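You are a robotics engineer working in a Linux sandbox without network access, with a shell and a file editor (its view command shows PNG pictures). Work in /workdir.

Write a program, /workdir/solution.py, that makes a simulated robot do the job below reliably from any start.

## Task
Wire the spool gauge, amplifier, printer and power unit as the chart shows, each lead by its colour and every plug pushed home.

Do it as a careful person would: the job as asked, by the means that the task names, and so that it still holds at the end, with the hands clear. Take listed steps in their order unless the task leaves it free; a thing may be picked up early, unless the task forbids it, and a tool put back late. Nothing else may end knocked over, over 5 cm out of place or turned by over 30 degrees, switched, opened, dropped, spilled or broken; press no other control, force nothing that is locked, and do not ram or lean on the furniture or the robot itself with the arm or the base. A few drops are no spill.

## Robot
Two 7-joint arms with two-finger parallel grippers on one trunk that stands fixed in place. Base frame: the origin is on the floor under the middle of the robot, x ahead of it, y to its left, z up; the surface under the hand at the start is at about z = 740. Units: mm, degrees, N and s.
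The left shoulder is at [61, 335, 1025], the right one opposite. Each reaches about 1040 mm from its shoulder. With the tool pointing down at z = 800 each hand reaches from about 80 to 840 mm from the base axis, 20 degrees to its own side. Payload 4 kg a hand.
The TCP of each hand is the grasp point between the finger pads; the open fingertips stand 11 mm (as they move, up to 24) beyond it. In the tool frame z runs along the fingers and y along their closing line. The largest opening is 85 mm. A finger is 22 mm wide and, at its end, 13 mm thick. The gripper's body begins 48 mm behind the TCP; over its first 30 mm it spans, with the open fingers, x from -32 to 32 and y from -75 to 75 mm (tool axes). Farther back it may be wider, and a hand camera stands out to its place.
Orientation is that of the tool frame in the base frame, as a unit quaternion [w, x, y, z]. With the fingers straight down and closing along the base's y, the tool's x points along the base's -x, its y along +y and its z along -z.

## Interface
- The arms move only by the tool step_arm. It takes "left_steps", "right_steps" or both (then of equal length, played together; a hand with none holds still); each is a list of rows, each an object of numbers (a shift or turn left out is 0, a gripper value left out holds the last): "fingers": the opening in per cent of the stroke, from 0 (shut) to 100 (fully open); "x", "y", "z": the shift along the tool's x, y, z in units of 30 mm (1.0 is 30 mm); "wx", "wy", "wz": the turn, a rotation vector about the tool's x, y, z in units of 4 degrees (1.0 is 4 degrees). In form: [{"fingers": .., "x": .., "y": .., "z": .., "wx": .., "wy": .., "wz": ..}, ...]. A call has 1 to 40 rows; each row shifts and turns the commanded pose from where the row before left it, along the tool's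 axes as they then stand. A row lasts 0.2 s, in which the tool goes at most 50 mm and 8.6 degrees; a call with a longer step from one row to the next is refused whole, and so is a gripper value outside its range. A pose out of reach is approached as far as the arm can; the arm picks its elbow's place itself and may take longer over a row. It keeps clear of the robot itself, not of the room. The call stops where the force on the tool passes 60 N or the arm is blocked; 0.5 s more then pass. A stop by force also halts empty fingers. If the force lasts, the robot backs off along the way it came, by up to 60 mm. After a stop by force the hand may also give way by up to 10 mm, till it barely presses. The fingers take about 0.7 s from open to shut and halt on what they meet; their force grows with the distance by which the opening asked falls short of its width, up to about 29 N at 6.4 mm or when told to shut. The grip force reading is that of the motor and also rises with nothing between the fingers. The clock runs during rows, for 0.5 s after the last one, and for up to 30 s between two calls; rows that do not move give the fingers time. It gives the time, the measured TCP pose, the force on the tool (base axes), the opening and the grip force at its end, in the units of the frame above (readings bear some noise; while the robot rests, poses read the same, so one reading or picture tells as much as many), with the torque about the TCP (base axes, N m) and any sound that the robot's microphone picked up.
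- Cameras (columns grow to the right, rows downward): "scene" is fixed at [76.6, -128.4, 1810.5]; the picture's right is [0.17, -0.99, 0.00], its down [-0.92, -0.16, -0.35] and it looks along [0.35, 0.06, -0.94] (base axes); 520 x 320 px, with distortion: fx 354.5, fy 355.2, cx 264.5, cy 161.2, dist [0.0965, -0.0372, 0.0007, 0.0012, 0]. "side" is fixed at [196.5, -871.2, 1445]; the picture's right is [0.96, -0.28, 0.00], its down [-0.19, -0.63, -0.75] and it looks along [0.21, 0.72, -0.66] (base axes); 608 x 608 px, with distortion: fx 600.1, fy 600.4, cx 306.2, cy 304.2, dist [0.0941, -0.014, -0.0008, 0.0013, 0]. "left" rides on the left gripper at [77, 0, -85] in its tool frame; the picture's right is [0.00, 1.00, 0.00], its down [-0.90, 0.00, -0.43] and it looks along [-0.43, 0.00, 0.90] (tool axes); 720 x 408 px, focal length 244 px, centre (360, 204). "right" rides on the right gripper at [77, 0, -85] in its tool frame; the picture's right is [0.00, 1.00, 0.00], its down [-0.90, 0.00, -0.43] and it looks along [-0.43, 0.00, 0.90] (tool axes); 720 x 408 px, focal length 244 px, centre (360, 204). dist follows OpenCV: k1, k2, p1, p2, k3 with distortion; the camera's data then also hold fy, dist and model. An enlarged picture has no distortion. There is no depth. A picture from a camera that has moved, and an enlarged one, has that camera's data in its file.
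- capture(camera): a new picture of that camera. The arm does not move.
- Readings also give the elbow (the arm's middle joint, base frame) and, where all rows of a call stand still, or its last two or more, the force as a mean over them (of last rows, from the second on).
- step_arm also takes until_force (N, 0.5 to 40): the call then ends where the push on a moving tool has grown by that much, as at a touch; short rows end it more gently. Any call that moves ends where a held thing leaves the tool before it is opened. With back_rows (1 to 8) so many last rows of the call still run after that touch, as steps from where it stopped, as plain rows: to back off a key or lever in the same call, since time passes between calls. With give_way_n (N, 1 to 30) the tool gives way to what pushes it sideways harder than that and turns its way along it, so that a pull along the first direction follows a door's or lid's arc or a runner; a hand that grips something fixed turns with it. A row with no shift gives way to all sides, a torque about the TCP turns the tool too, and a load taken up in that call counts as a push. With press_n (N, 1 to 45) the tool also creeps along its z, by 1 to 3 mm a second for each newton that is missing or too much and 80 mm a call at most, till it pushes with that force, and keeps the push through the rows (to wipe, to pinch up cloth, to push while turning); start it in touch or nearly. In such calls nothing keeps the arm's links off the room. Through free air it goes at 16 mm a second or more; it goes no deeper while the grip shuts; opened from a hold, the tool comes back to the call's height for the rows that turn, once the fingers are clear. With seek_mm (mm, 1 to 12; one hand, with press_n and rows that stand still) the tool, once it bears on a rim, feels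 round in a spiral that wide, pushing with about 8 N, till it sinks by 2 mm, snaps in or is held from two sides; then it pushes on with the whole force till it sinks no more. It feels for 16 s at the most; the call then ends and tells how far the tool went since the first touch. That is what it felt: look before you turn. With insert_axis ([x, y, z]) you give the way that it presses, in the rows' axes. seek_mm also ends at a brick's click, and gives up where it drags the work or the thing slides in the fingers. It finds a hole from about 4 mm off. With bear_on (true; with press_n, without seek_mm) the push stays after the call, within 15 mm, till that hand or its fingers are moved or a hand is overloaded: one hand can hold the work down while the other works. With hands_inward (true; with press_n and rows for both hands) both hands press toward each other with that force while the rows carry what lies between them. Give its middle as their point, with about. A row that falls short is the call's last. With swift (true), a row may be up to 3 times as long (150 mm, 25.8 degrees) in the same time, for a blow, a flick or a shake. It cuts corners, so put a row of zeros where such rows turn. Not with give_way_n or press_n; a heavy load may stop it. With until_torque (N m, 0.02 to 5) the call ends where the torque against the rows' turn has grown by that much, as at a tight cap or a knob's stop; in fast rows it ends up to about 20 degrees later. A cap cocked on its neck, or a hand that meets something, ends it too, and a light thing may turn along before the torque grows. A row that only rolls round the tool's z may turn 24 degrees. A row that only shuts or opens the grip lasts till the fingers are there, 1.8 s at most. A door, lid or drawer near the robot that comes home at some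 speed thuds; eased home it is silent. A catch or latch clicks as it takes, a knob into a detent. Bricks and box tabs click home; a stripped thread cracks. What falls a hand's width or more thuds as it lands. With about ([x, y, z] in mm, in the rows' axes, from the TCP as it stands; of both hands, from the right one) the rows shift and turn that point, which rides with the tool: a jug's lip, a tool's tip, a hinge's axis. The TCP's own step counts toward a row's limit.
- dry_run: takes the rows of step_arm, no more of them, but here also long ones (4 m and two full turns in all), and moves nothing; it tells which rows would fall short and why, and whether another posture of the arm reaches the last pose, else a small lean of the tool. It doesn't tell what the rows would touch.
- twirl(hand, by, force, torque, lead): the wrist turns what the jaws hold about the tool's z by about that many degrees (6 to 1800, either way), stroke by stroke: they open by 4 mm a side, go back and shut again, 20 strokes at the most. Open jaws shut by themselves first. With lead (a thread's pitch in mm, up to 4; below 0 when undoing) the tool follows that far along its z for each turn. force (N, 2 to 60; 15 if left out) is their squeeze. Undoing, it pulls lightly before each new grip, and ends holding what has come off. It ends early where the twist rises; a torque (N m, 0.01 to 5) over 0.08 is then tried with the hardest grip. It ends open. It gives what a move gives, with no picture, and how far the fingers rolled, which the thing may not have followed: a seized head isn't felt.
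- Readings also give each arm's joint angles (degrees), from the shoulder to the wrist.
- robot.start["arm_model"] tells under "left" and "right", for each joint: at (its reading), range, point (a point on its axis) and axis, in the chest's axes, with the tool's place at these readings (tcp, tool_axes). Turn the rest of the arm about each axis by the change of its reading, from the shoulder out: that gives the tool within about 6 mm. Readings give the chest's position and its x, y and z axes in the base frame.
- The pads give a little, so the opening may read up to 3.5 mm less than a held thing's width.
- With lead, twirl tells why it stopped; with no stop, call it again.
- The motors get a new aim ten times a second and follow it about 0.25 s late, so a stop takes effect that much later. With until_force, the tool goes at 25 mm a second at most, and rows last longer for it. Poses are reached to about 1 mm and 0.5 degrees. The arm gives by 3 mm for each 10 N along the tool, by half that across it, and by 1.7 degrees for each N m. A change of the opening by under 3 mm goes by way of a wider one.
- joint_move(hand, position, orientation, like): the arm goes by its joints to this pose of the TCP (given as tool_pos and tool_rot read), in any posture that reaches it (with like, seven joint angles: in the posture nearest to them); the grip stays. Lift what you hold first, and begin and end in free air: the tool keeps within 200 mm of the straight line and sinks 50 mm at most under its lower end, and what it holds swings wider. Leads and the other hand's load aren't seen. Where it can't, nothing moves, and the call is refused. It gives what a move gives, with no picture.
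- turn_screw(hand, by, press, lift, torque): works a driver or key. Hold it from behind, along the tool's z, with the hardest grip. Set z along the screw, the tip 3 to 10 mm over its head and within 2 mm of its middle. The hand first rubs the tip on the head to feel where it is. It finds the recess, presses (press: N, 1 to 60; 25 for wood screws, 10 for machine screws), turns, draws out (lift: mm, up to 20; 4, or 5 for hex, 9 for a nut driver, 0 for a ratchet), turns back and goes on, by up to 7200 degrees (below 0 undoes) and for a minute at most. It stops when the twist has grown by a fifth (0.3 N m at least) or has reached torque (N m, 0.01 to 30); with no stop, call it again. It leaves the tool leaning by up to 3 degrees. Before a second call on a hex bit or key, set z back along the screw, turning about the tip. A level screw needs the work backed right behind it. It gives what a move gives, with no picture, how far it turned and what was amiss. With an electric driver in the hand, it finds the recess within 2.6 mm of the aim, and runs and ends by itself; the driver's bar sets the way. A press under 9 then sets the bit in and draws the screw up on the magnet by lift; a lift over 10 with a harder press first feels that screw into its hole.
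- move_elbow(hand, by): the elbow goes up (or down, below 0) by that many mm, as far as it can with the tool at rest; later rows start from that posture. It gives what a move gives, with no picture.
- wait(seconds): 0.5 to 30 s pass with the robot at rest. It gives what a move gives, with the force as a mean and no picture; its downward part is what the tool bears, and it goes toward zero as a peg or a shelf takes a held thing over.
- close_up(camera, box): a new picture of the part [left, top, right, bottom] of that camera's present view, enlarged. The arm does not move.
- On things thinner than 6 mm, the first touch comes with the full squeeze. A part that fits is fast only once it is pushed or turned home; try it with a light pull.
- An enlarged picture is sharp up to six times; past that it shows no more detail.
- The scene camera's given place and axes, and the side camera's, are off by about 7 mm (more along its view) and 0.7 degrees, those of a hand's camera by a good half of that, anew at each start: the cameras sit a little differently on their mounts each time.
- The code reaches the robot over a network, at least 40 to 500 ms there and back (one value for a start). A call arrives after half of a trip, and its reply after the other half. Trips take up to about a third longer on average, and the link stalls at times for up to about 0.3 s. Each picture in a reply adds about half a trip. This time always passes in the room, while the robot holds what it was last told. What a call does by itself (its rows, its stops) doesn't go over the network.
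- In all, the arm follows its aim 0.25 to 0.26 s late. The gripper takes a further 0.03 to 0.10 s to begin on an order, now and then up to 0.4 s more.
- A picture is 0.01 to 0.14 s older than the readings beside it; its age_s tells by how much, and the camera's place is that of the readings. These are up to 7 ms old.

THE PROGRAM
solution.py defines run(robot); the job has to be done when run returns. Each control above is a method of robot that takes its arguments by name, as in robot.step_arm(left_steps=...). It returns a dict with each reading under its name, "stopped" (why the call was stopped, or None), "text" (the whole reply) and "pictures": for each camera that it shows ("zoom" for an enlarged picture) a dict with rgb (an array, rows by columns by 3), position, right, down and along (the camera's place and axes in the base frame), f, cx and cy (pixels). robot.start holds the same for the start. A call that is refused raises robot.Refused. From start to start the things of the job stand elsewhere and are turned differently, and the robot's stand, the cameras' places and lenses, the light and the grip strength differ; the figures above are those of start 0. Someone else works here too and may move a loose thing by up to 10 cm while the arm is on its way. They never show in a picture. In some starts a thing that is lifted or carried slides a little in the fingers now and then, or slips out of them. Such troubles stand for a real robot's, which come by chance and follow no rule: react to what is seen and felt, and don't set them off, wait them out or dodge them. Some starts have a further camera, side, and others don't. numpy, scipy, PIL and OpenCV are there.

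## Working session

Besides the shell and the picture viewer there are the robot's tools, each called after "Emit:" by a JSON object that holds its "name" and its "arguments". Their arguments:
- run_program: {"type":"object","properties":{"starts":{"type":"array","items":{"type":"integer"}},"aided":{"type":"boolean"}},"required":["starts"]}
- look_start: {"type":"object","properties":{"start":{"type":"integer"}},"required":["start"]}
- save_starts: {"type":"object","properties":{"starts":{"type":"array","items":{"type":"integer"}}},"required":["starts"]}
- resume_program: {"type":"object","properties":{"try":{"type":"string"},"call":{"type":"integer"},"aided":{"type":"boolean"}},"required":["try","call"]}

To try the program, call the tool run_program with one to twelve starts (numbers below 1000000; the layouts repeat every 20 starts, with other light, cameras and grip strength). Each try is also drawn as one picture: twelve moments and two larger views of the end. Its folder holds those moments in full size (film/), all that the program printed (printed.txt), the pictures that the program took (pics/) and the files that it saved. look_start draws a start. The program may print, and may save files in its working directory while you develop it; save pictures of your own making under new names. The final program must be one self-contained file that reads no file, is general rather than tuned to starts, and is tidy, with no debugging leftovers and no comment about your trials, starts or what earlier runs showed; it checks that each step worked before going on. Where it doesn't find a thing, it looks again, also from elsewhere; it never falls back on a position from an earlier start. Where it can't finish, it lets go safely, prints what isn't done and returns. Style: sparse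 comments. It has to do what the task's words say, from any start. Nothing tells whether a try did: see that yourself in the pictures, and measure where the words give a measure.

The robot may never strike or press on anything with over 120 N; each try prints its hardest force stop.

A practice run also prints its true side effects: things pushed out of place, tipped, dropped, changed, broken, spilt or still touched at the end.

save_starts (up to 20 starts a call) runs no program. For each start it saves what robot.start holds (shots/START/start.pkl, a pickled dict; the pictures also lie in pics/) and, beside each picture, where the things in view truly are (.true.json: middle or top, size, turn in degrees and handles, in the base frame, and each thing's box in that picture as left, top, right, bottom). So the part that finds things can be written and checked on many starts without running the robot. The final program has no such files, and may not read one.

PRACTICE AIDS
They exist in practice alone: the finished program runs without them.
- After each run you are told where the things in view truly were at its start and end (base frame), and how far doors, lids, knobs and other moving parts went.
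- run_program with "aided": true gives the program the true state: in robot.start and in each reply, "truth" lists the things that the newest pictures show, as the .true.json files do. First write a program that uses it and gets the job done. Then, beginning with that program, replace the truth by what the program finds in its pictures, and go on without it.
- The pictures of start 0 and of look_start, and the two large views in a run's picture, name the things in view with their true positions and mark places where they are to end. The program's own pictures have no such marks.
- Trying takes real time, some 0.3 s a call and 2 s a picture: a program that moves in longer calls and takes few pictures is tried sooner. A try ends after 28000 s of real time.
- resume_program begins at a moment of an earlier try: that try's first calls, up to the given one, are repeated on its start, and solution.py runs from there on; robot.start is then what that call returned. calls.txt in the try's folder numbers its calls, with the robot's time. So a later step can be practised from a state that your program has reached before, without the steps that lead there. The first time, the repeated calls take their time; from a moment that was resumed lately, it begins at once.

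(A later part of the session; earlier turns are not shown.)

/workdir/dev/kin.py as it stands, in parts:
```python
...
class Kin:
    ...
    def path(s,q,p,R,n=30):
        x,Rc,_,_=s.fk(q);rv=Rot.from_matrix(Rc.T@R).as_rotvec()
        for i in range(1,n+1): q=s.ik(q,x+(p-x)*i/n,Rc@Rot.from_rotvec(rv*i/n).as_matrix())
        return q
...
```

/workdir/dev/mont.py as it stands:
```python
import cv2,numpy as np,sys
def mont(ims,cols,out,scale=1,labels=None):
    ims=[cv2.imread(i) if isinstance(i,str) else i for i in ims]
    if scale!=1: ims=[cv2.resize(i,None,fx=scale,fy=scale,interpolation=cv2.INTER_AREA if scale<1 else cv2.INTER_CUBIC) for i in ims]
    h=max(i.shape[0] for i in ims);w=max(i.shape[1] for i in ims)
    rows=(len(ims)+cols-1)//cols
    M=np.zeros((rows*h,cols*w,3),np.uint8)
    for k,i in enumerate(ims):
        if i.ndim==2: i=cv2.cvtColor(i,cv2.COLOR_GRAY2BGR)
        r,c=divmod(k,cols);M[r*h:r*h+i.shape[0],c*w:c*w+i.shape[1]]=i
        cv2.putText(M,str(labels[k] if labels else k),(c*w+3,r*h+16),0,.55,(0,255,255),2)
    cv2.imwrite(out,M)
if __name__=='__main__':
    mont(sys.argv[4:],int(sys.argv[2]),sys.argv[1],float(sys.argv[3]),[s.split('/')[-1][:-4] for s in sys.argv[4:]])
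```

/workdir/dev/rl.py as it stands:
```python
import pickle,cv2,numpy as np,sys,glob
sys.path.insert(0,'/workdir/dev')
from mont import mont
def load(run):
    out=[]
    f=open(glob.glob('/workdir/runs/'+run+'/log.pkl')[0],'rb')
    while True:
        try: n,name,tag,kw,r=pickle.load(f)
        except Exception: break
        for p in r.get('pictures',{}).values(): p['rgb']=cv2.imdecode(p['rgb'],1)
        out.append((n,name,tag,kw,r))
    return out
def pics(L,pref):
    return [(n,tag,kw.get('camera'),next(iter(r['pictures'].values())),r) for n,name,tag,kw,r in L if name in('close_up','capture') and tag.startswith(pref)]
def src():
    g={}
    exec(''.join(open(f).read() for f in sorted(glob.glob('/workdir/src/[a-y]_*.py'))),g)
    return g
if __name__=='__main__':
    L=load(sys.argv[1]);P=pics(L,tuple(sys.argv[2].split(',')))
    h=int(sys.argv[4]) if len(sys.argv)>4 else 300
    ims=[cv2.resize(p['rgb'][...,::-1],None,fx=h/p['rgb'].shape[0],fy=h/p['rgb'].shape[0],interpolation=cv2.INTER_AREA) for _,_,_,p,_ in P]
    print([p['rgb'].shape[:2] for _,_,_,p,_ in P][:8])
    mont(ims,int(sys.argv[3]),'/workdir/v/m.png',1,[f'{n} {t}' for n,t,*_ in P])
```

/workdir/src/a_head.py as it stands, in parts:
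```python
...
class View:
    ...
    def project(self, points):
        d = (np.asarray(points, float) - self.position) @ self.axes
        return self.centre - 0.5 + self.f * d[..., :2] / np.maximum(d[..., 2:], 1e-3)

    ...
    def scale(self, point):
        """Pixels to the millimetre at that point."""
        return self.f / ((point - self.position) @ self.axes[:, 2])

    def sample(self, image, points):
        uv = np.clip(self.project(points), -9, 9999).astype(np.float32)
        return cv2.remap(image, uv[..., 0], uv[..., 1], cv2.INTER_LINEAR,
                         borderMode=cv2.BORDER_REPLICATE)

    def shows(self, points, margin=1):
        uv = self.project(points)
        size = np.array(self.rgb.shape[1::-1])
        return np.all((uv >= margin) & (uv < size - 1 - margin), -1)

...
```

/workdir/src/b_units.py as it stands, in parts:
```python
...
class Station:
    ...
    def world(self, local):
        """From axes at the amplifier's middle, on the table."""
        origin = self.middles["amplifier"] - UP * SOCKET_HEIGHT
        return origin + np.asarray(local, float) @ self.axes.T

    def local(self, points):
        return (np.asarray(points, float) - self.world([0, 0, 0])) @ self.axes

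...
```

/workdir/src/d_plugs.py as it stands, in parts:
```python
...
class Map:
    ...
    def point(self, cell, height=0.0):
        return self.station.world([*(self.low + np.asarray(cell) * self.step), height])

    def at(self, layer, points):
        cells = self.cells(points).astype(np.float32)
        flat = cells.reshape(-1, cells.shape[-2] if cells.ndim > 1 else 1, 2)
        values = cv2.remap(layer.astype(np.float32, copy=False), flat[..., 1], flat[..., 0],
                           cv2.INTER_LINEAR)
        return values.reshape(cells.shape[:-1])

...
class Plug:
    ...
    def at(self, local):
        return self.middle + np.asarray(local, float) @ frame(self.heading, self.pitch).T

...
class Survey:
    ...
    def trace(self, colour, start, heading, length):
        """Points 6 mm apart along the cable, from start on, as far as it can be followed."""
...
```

View /workdir/v/m.png

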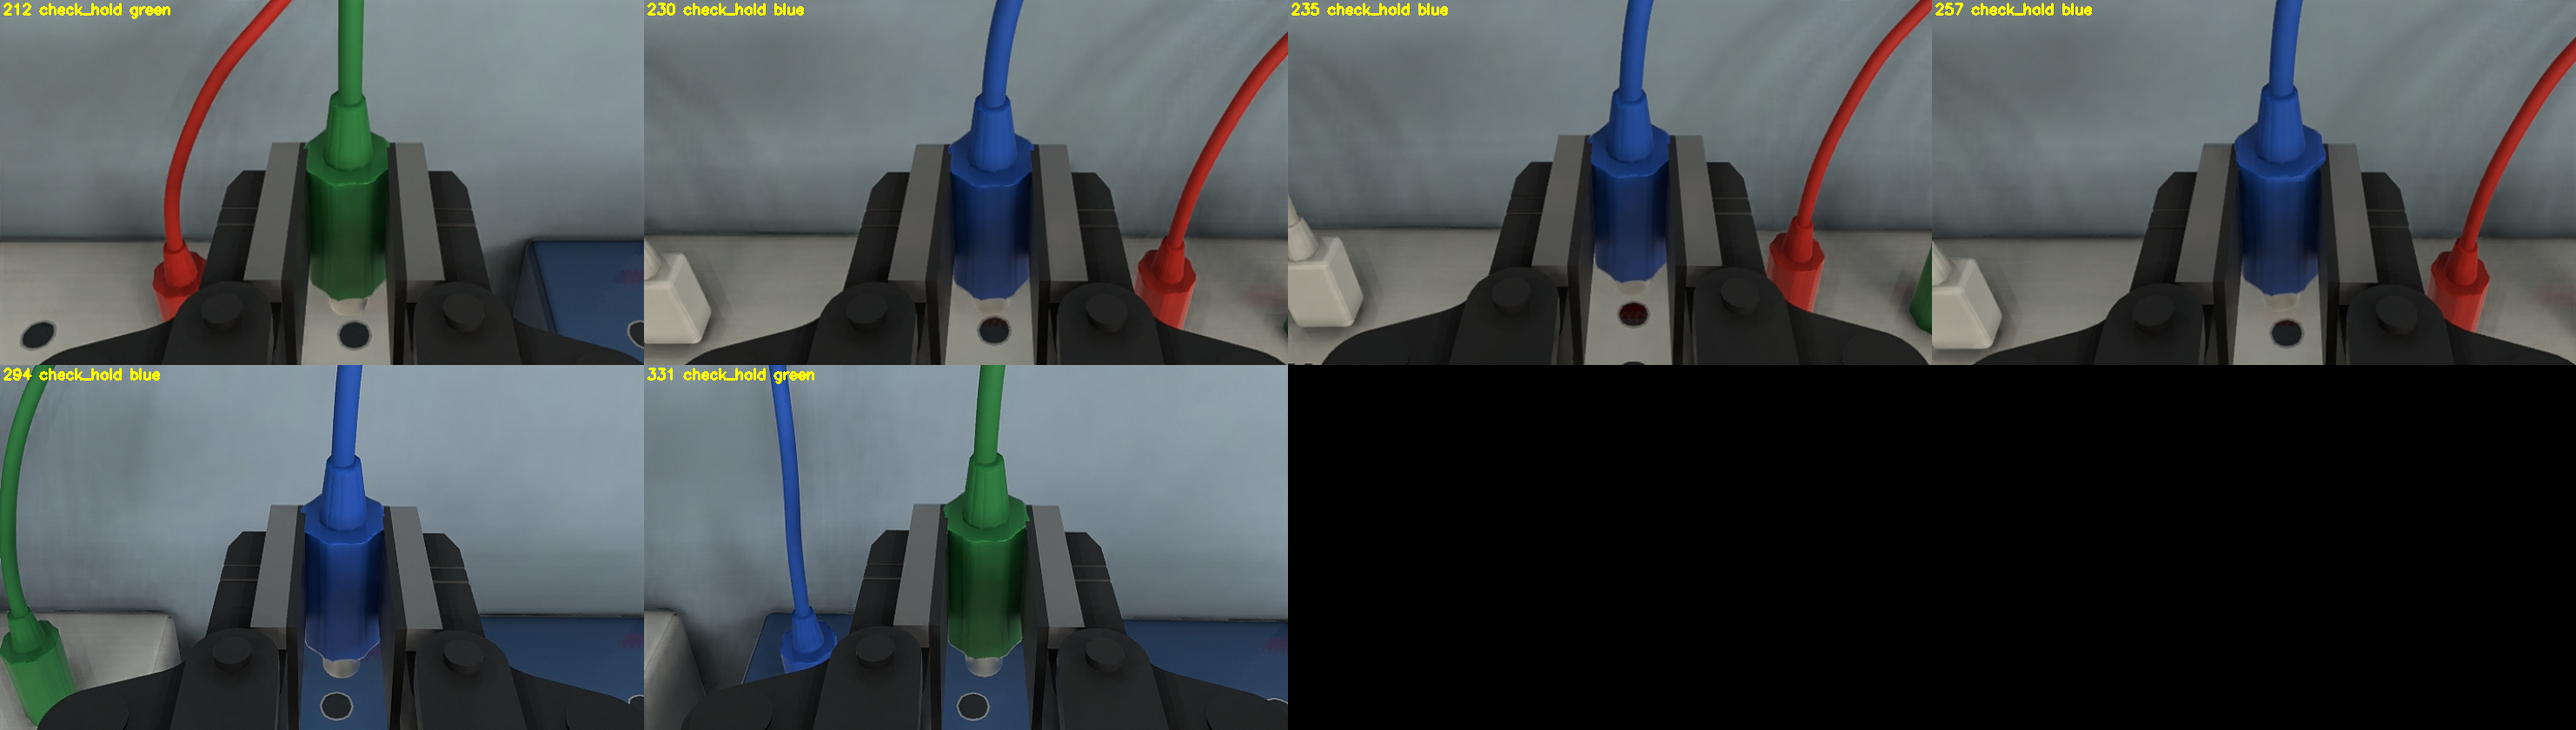

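```bash
cd /workdir && cat > dev/hold2.py <<'E'
import sys,re; sys.path.insert(0,'/workdir/dev')
from rl import *
np.set_printoptions(precision=1,suppress=True,linewidth=200)
g=src();out=[]
for run in sys.argv[1:]:
    L={r[0]:r for r in load(run)}
    sv,fixes=pickle.load(open(f'/workdir/runs/{run}/cal.pkl','rb'))
    T=open(f'/workdir/runs/{run}/trace.txt').read().split('\n')
    for i,l in enumerate(T):
        m=re.match(r'\s+# (\d+) close_up (\w+) check_hold (\w+)',l)
        if not m: continue
        n=int(m[1]);c=m[3]
        f=re.findall(r'<\w+ \[([^\]]*)\] h(\S+) p(\S+) s([\d.]+)',T[i+1])
        if not f: continue
        seen,exp=[g['Plug'](c,np.array(x[0].split(),float),float(x[1]),float(x[2])) for x in f]
        v=g['View'](L[n][4]['pictures']['zoom'],fixes[m[2]])
        e=[[-15,0,0],[15,0,0]]
        sh=(v.project(seen.at(e))-v.project(exp.at(e)))[:,1]/v.scale(seen.middle)
        fail=any('push_home -> False' in x for x in T[i:i+12])
        out.append((c,*sh,seen.pitch-exp.pitch))
        if np.abs(sh).max()>1.3: print(run,n,c,sh,round(seen.pitch-exp.pitch,1),f[0][3],'FAIL'*fail)
for c in g['COLOURS']:
    a=np.array([o[1:] for o in out if o[0]==c]);print(c,len(a),np.median(a,0),a.std(0))
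E
python3 dev/hold2.py $(ls runs | grep 008_); grep -B8 -A3 'carry -> False' runs/008_start3/trace.txt | cut -c1-200
cat > dev/outl.py <<'E'
import sys; sys.path.insert(0,'/workdir/dev')
from rl import *
g=src();ims=[];labs=[]
for run in sys.argv[1:]:
    L=load(run);sv,fixes=pickle.load(open(f'/workdir/runs/{run}/cal.pkl','rb'))
    st=g['Station'](sv['middles'],sv['heading'])
    P=pics(L,('watch',))[:2]
    maps=[g['Map'](g['View'](p[3],fixes[p[2]]),st,(-400,-700),(0,700),1.25) for p in P]
    print(run,np.round(g['table_outline'](maps),1))
    x,y=np.meshgrid(np.arange(-400,0,1.25),np.arange(-700,700,1.25),indexing='ij')
    grid=st.world(np.stack([x,y,0*x+6],-1))
    for m in maps:
        im=(m.view.sample(m.view.rgb,grid)*m.view.shows(grid)[...,None]).astype(np.uint8)
        im[~m.bare&((np.indices(x.shape).sum(0)%6)==0)]=(255,0,0)
        ims.append(im[::-1,::-1,::-1].copy());labs.append(run)
mont(ims,2,'/workdir/v/m.png',.7,labs)
E
python3 dev/outl.py 008_start1 008_start14 008_start4 008_start7 008_start6
```

```text
008_start0 178 red [-2.  -0.2] 4.6 0.96 
008_start1 206 black [1.3 1.8] 2.1 0.85 
008_start1 304 white [2.  2.3] 2.2 0.52 
008_start1 342 blue [-1.5  0.1] 4.9 1.02 FAIL
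008_start1 411 green [-3.9 -9.1] -15.3 0.71 
008_start1 479 yellow [-1.4 -0.7] 2.3 1.08 
008_start14 343 blue [-0.6 -1.7] -2.3 0.93 
008_start16 157 black [6.8 5.6] 0.8 0.87 
008_start16 194 white [1.3 1.4] 2.3 0.57 
008_start16 230 blue [0.4 1.7] 5.6 0.94 FAIL
008_start16 257 blue [-0.4 -1.9] -3.3 0.93 
008_start16 349 yellow [-1.7 -0.8] 1.7 1.08 
008_start2 212 white [2.4 3.1] 3.5 0.54 FAIL
008_start2 293 blue [-1.3 -0.3] 2.9 1.00 
008_start3 390 yellow [-2.   0.8] 7.4 1.06 
008_start4 282 black [1.1 1.7] 2.7 0.88 
008_start4 432 white [1.6 1.5] 1.2 0.55 
008_start5 215 red [2.2 0.7] -3.2 0.99 
008_start5 233 white [1.2 3.6] 8.4 0.55 
008_start5 295 black [1.  1.3] 2.2 0.81 
008_start5 314 blue [-1.6 -0.1] 3.9 1.04 
008_start6 307 white [1.4 0.9] -0.2 0.54 
008_start7 220 white [-0.7  1.8] 7.0 0.59 
008_start7 238 green [-1.4 -1. ] 0.6 1.01 
008_start7 257 blue [-0.7  3.6] 13.1 0.87 
008_start7 292 black [3.6 2.9] 0.0 0.84 
008_start7 398 green [1.1 1.3] 2.0 1.07 
red 19 [-0.4  0.2  1.4] [1.  0.4 1.5]
yellow 21 [-0.3  0.2  1.4] [0.9 0.6 1.9]
green 19 [-0.3  0.3  1.8] [1.  2.2 3.9]
blue 23 [-0.6  0.1  2.7] [0.7 1.1 3.2]
white 20 [0.6 0.7 1.4] [1.  1.1 2.1]
black 17 [0.1 0.4 1.9] [1.9 1.4 1.3]
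.. [343 584s] pick  left <green [466.4  58.1 747.8] h51 p1.4 s1.03> 4.0
   # 344 step_arm 586.7 l [462.2, 52.5, 795.3] F[-0.3, -0.1, -0.3] w24.6 q[17, 47, -35, 96, -135, -52, -125] 
   # 345 step_arm 588.9 l [462.4, 52.4, 770.0] F[0.2, 0.8, 1.0] w24.6 q[19, 50, -33, 97, -133, -49, -127] 
...   lower -> 0.0
   # 346 step_arm 590.1 l [461.8, 52.6, 773.8] F[-2.8, 1.8, 8.9] w14.2 q[19, 49, -33, 96, -134, -49, -127] 
..   pick -> <l hold [-3.3  0.  26.9] lt8.3>
.. [346 590s] deliver  <l hold [-3.3  0.  26.9] lt8.3> (gauge C)
   # 347 step_arm 593.3 l [540.8, 101.3, 841.4] F[0.4, -0.3, 1.1] w1.2 q[-1, 49, -50, 93, -128, -55, -68] 
...   carry -> False
   # 348 step_arm 594.3 l [540.8, 101.3, 841.5] F[-0.4, 0.7, -1.0] w24.6 q[-1, 49, -50, 93, -128, -55, -68] 
   # 349 step_arm 595.6 l [540.6, 101.1, 880.4] F[-0.6, 0.1, -0.9] w24.6 q[-2, 46, -53, 90, -131, -60, -65] 
..   deliver -> False
008_start1 [-342.5 -602.5  622.5]
008_start14 [-342.5 -603.8  590. ]
008_start4 [-342.5 -598.8  590. ]
008_start7 [-342.5 -598.8  625. ]
008_start6 [-341.2 -595.   590. ]
```

View /workdir/v/m.png

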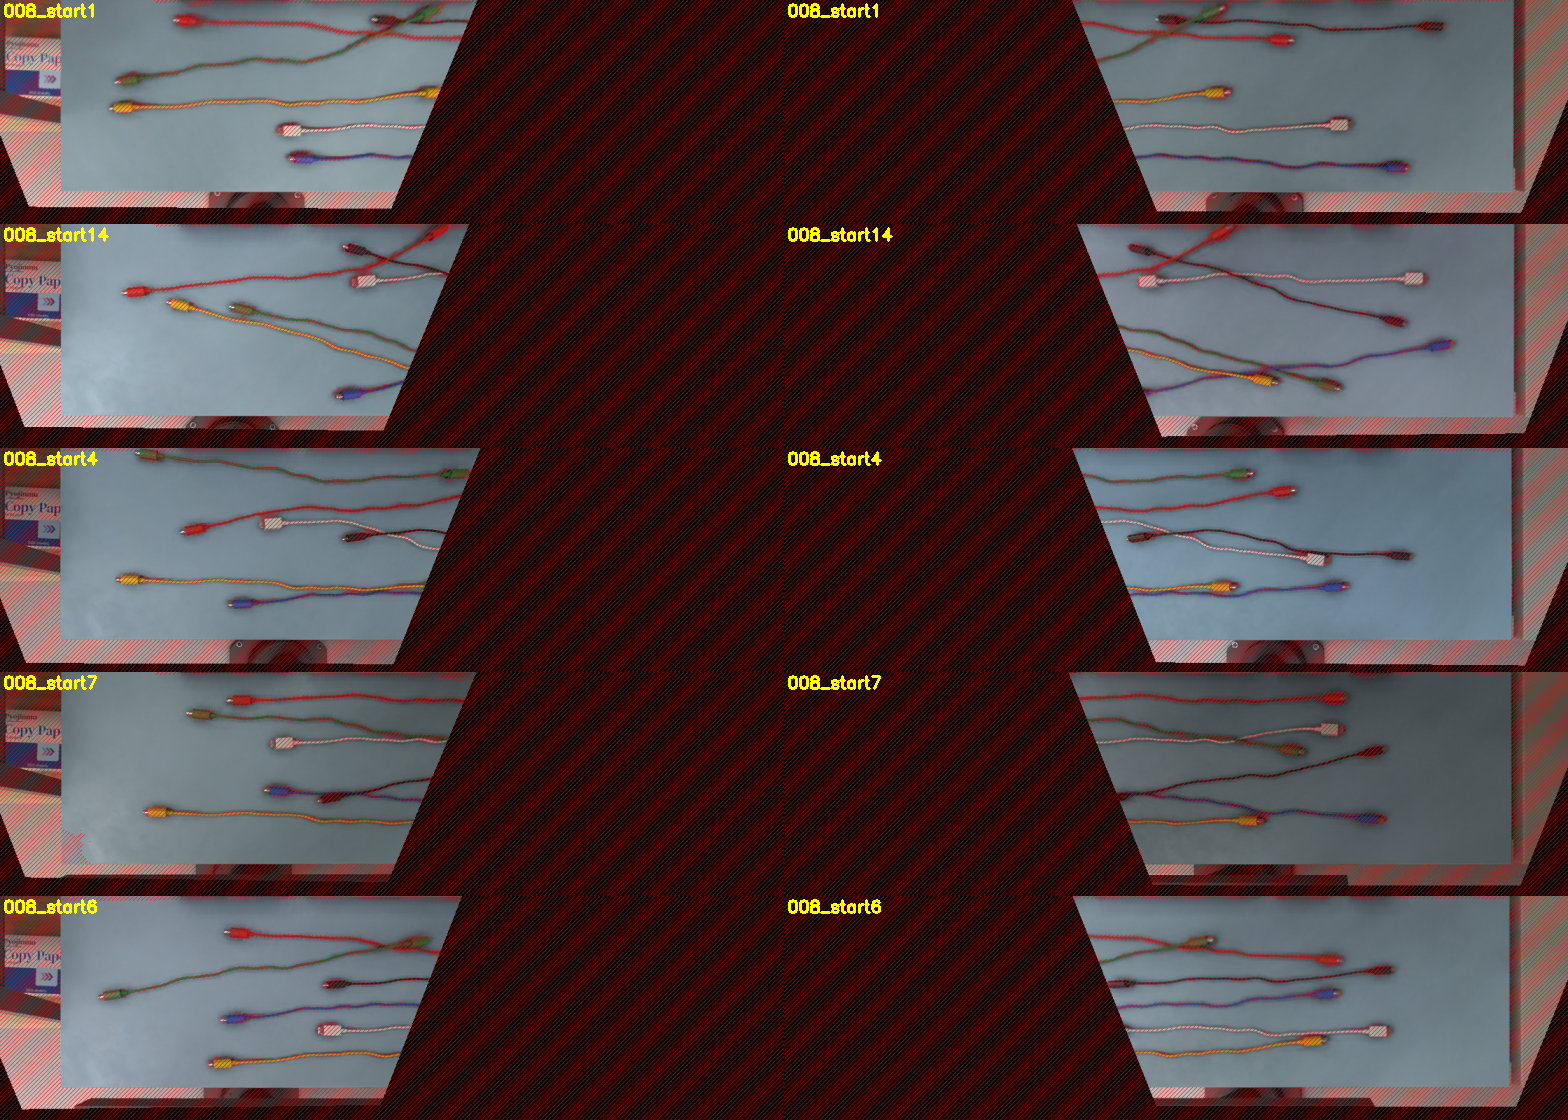

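```bash
cd /workdir && cat > dev/under.py <<'E'
import sys; sys.path.insert(0,'/workdir/dev')
from rl import *
from scipy import ndimage
g=src();ims=[];labs=[]
def under(m,colour,cover):
    own=(m.layers[colour]>0.35).astype(np.uint8)
    parts,n=ndimage.label(own,np.ones((3,3)))
    big=np.bincount(parts.ravel())>25; big[0]=False
    contact=cv2.dilate((m.layers[cover]>0.5).astype(np.uint8),np.ones((7,7)))&cv2.dilate(big[parts].astype(np.uint8),np.ones((15,15)))
    patches,k=ndimage.label(contact)
    out=[]
    for i in range(1,k+1):
        t=np.unique(parts[patches==i]); out.append((big[t].sum(),np.argwhere(patches==i).mean(0),(patches==i).sum()))
    return out
for a in sys.argv[1:]:
    run,n=a.split(':');run='008_start'+run
    L=load(run);sv,fixes=pickle.load(open(f'/workdir/runs/{run}/cal.pkl','rb'))
    st=g['Station'](sv['middles'],sv['heading'])
    P=[p for p in pics(L,('watch',)) if p[0]>=int(n)-1][:2]
    maps=[g['Map'](g['View'](p[3],fixes[p[2]]),st,(-400,-700),(0,700),1.25) for p in P]
    for side,m in zip('lr',maps):
        for R in ('white','black'):
            for Lc in ('red','yellow','green','blue'):
                u=under(m,Lc,R);v=under(m,R,Lc)
                for c,cell,sz in u:
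                    p=m.point(cell)
                    if sz<40 or not(-330<st.local(p)[0] and abs(st.local(p)[1])<500):continue
                    w=min(v,key=lambda e:np.linalg.norm(e[1]-cell),default=(0,))[0]
                    x,y=np.meshgrid(np.arange(30,-30,-.5),np.arange(55,-55,-.5),indexing='ij')
                    ims.append(m.view.sample(m.view.rgb,p+np.stack([x,y,0*x+6],-1))[...,::-1].copy())
                    labs.append(f'{a}{side} {Lc[0]}{c} {R[0].upper()}{w}')
mont(ims,8,'/workdir/v/m.png',1,labs);print(len(ims))
E
python3 dev/under.py 0:37 1:37 1:65 1:142 1:162 2:37 3:37 4:38 5:37 6:37 7:37 14:40 14:97 14:125 16:37 0:120 0:150 3:130 7:190
```

```text
356
```

View /workdir/v/m.png

```text
read_image /workdir/v/m.png failed: ret.returncode=1, ret.stderr=b'convert: the picture is 1760x5400 pixels; each side may be at most 4096\n'
```

```bash
cd /workdir && cat > dev/layers.py <<'E'
import sys; sys.path.insert(0,'/workdir/dev')
from rl import *
g=src();ims=[];labs=[]
for a in sys.argv[1:]:
    run,n=a.split(':');run=run if '_' in run else '008_start'+run
    L=load(run);sv,fixes=pickle.load(open(f'/workdir/runs/{run}/cal.pkl','rb'))
    st=g['Station'](sv['middles'],sv['heading'])
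    P=[p for p in pics(L,('watch',)) if p[0]>=int(n)-1][:2]
    m=g['Map'](g['View'](P[1][3],fixes[P[1][2]]),st,(-400,-700),(0,700),1.25)
    x,y=np.meshgrid(np.arange(-400,0,1.25),np.arange(-700,700,1.25),indexing='ij')
    im=m.view.sample(m.view.rgb,st.world(np.stack([x,y,0*x+6],-1)))
    col={'red':(255,0,0),'yellow':(255,255,0),'green':(0,200,0),'blue':(0,80,255),'white':(255,255,255),'black':(255,0,255)}
    o=np.clip(sum(m.layers[c][...,None]*np.array(v) for c,v in col.items()),0,255).astype(np.uint8)
    for i in (im,o): ims.append(cv2.resize(i[60:,250:680][::-1,::-1,::-1],None,fx=1.8,fy=1.8));labs.append(a)
mont(ims,2,'/workdir/v/m.png',1,labs)
E
python3 dev/layers.py 1:142 14:125 7:37
```

```text
(no output)
```

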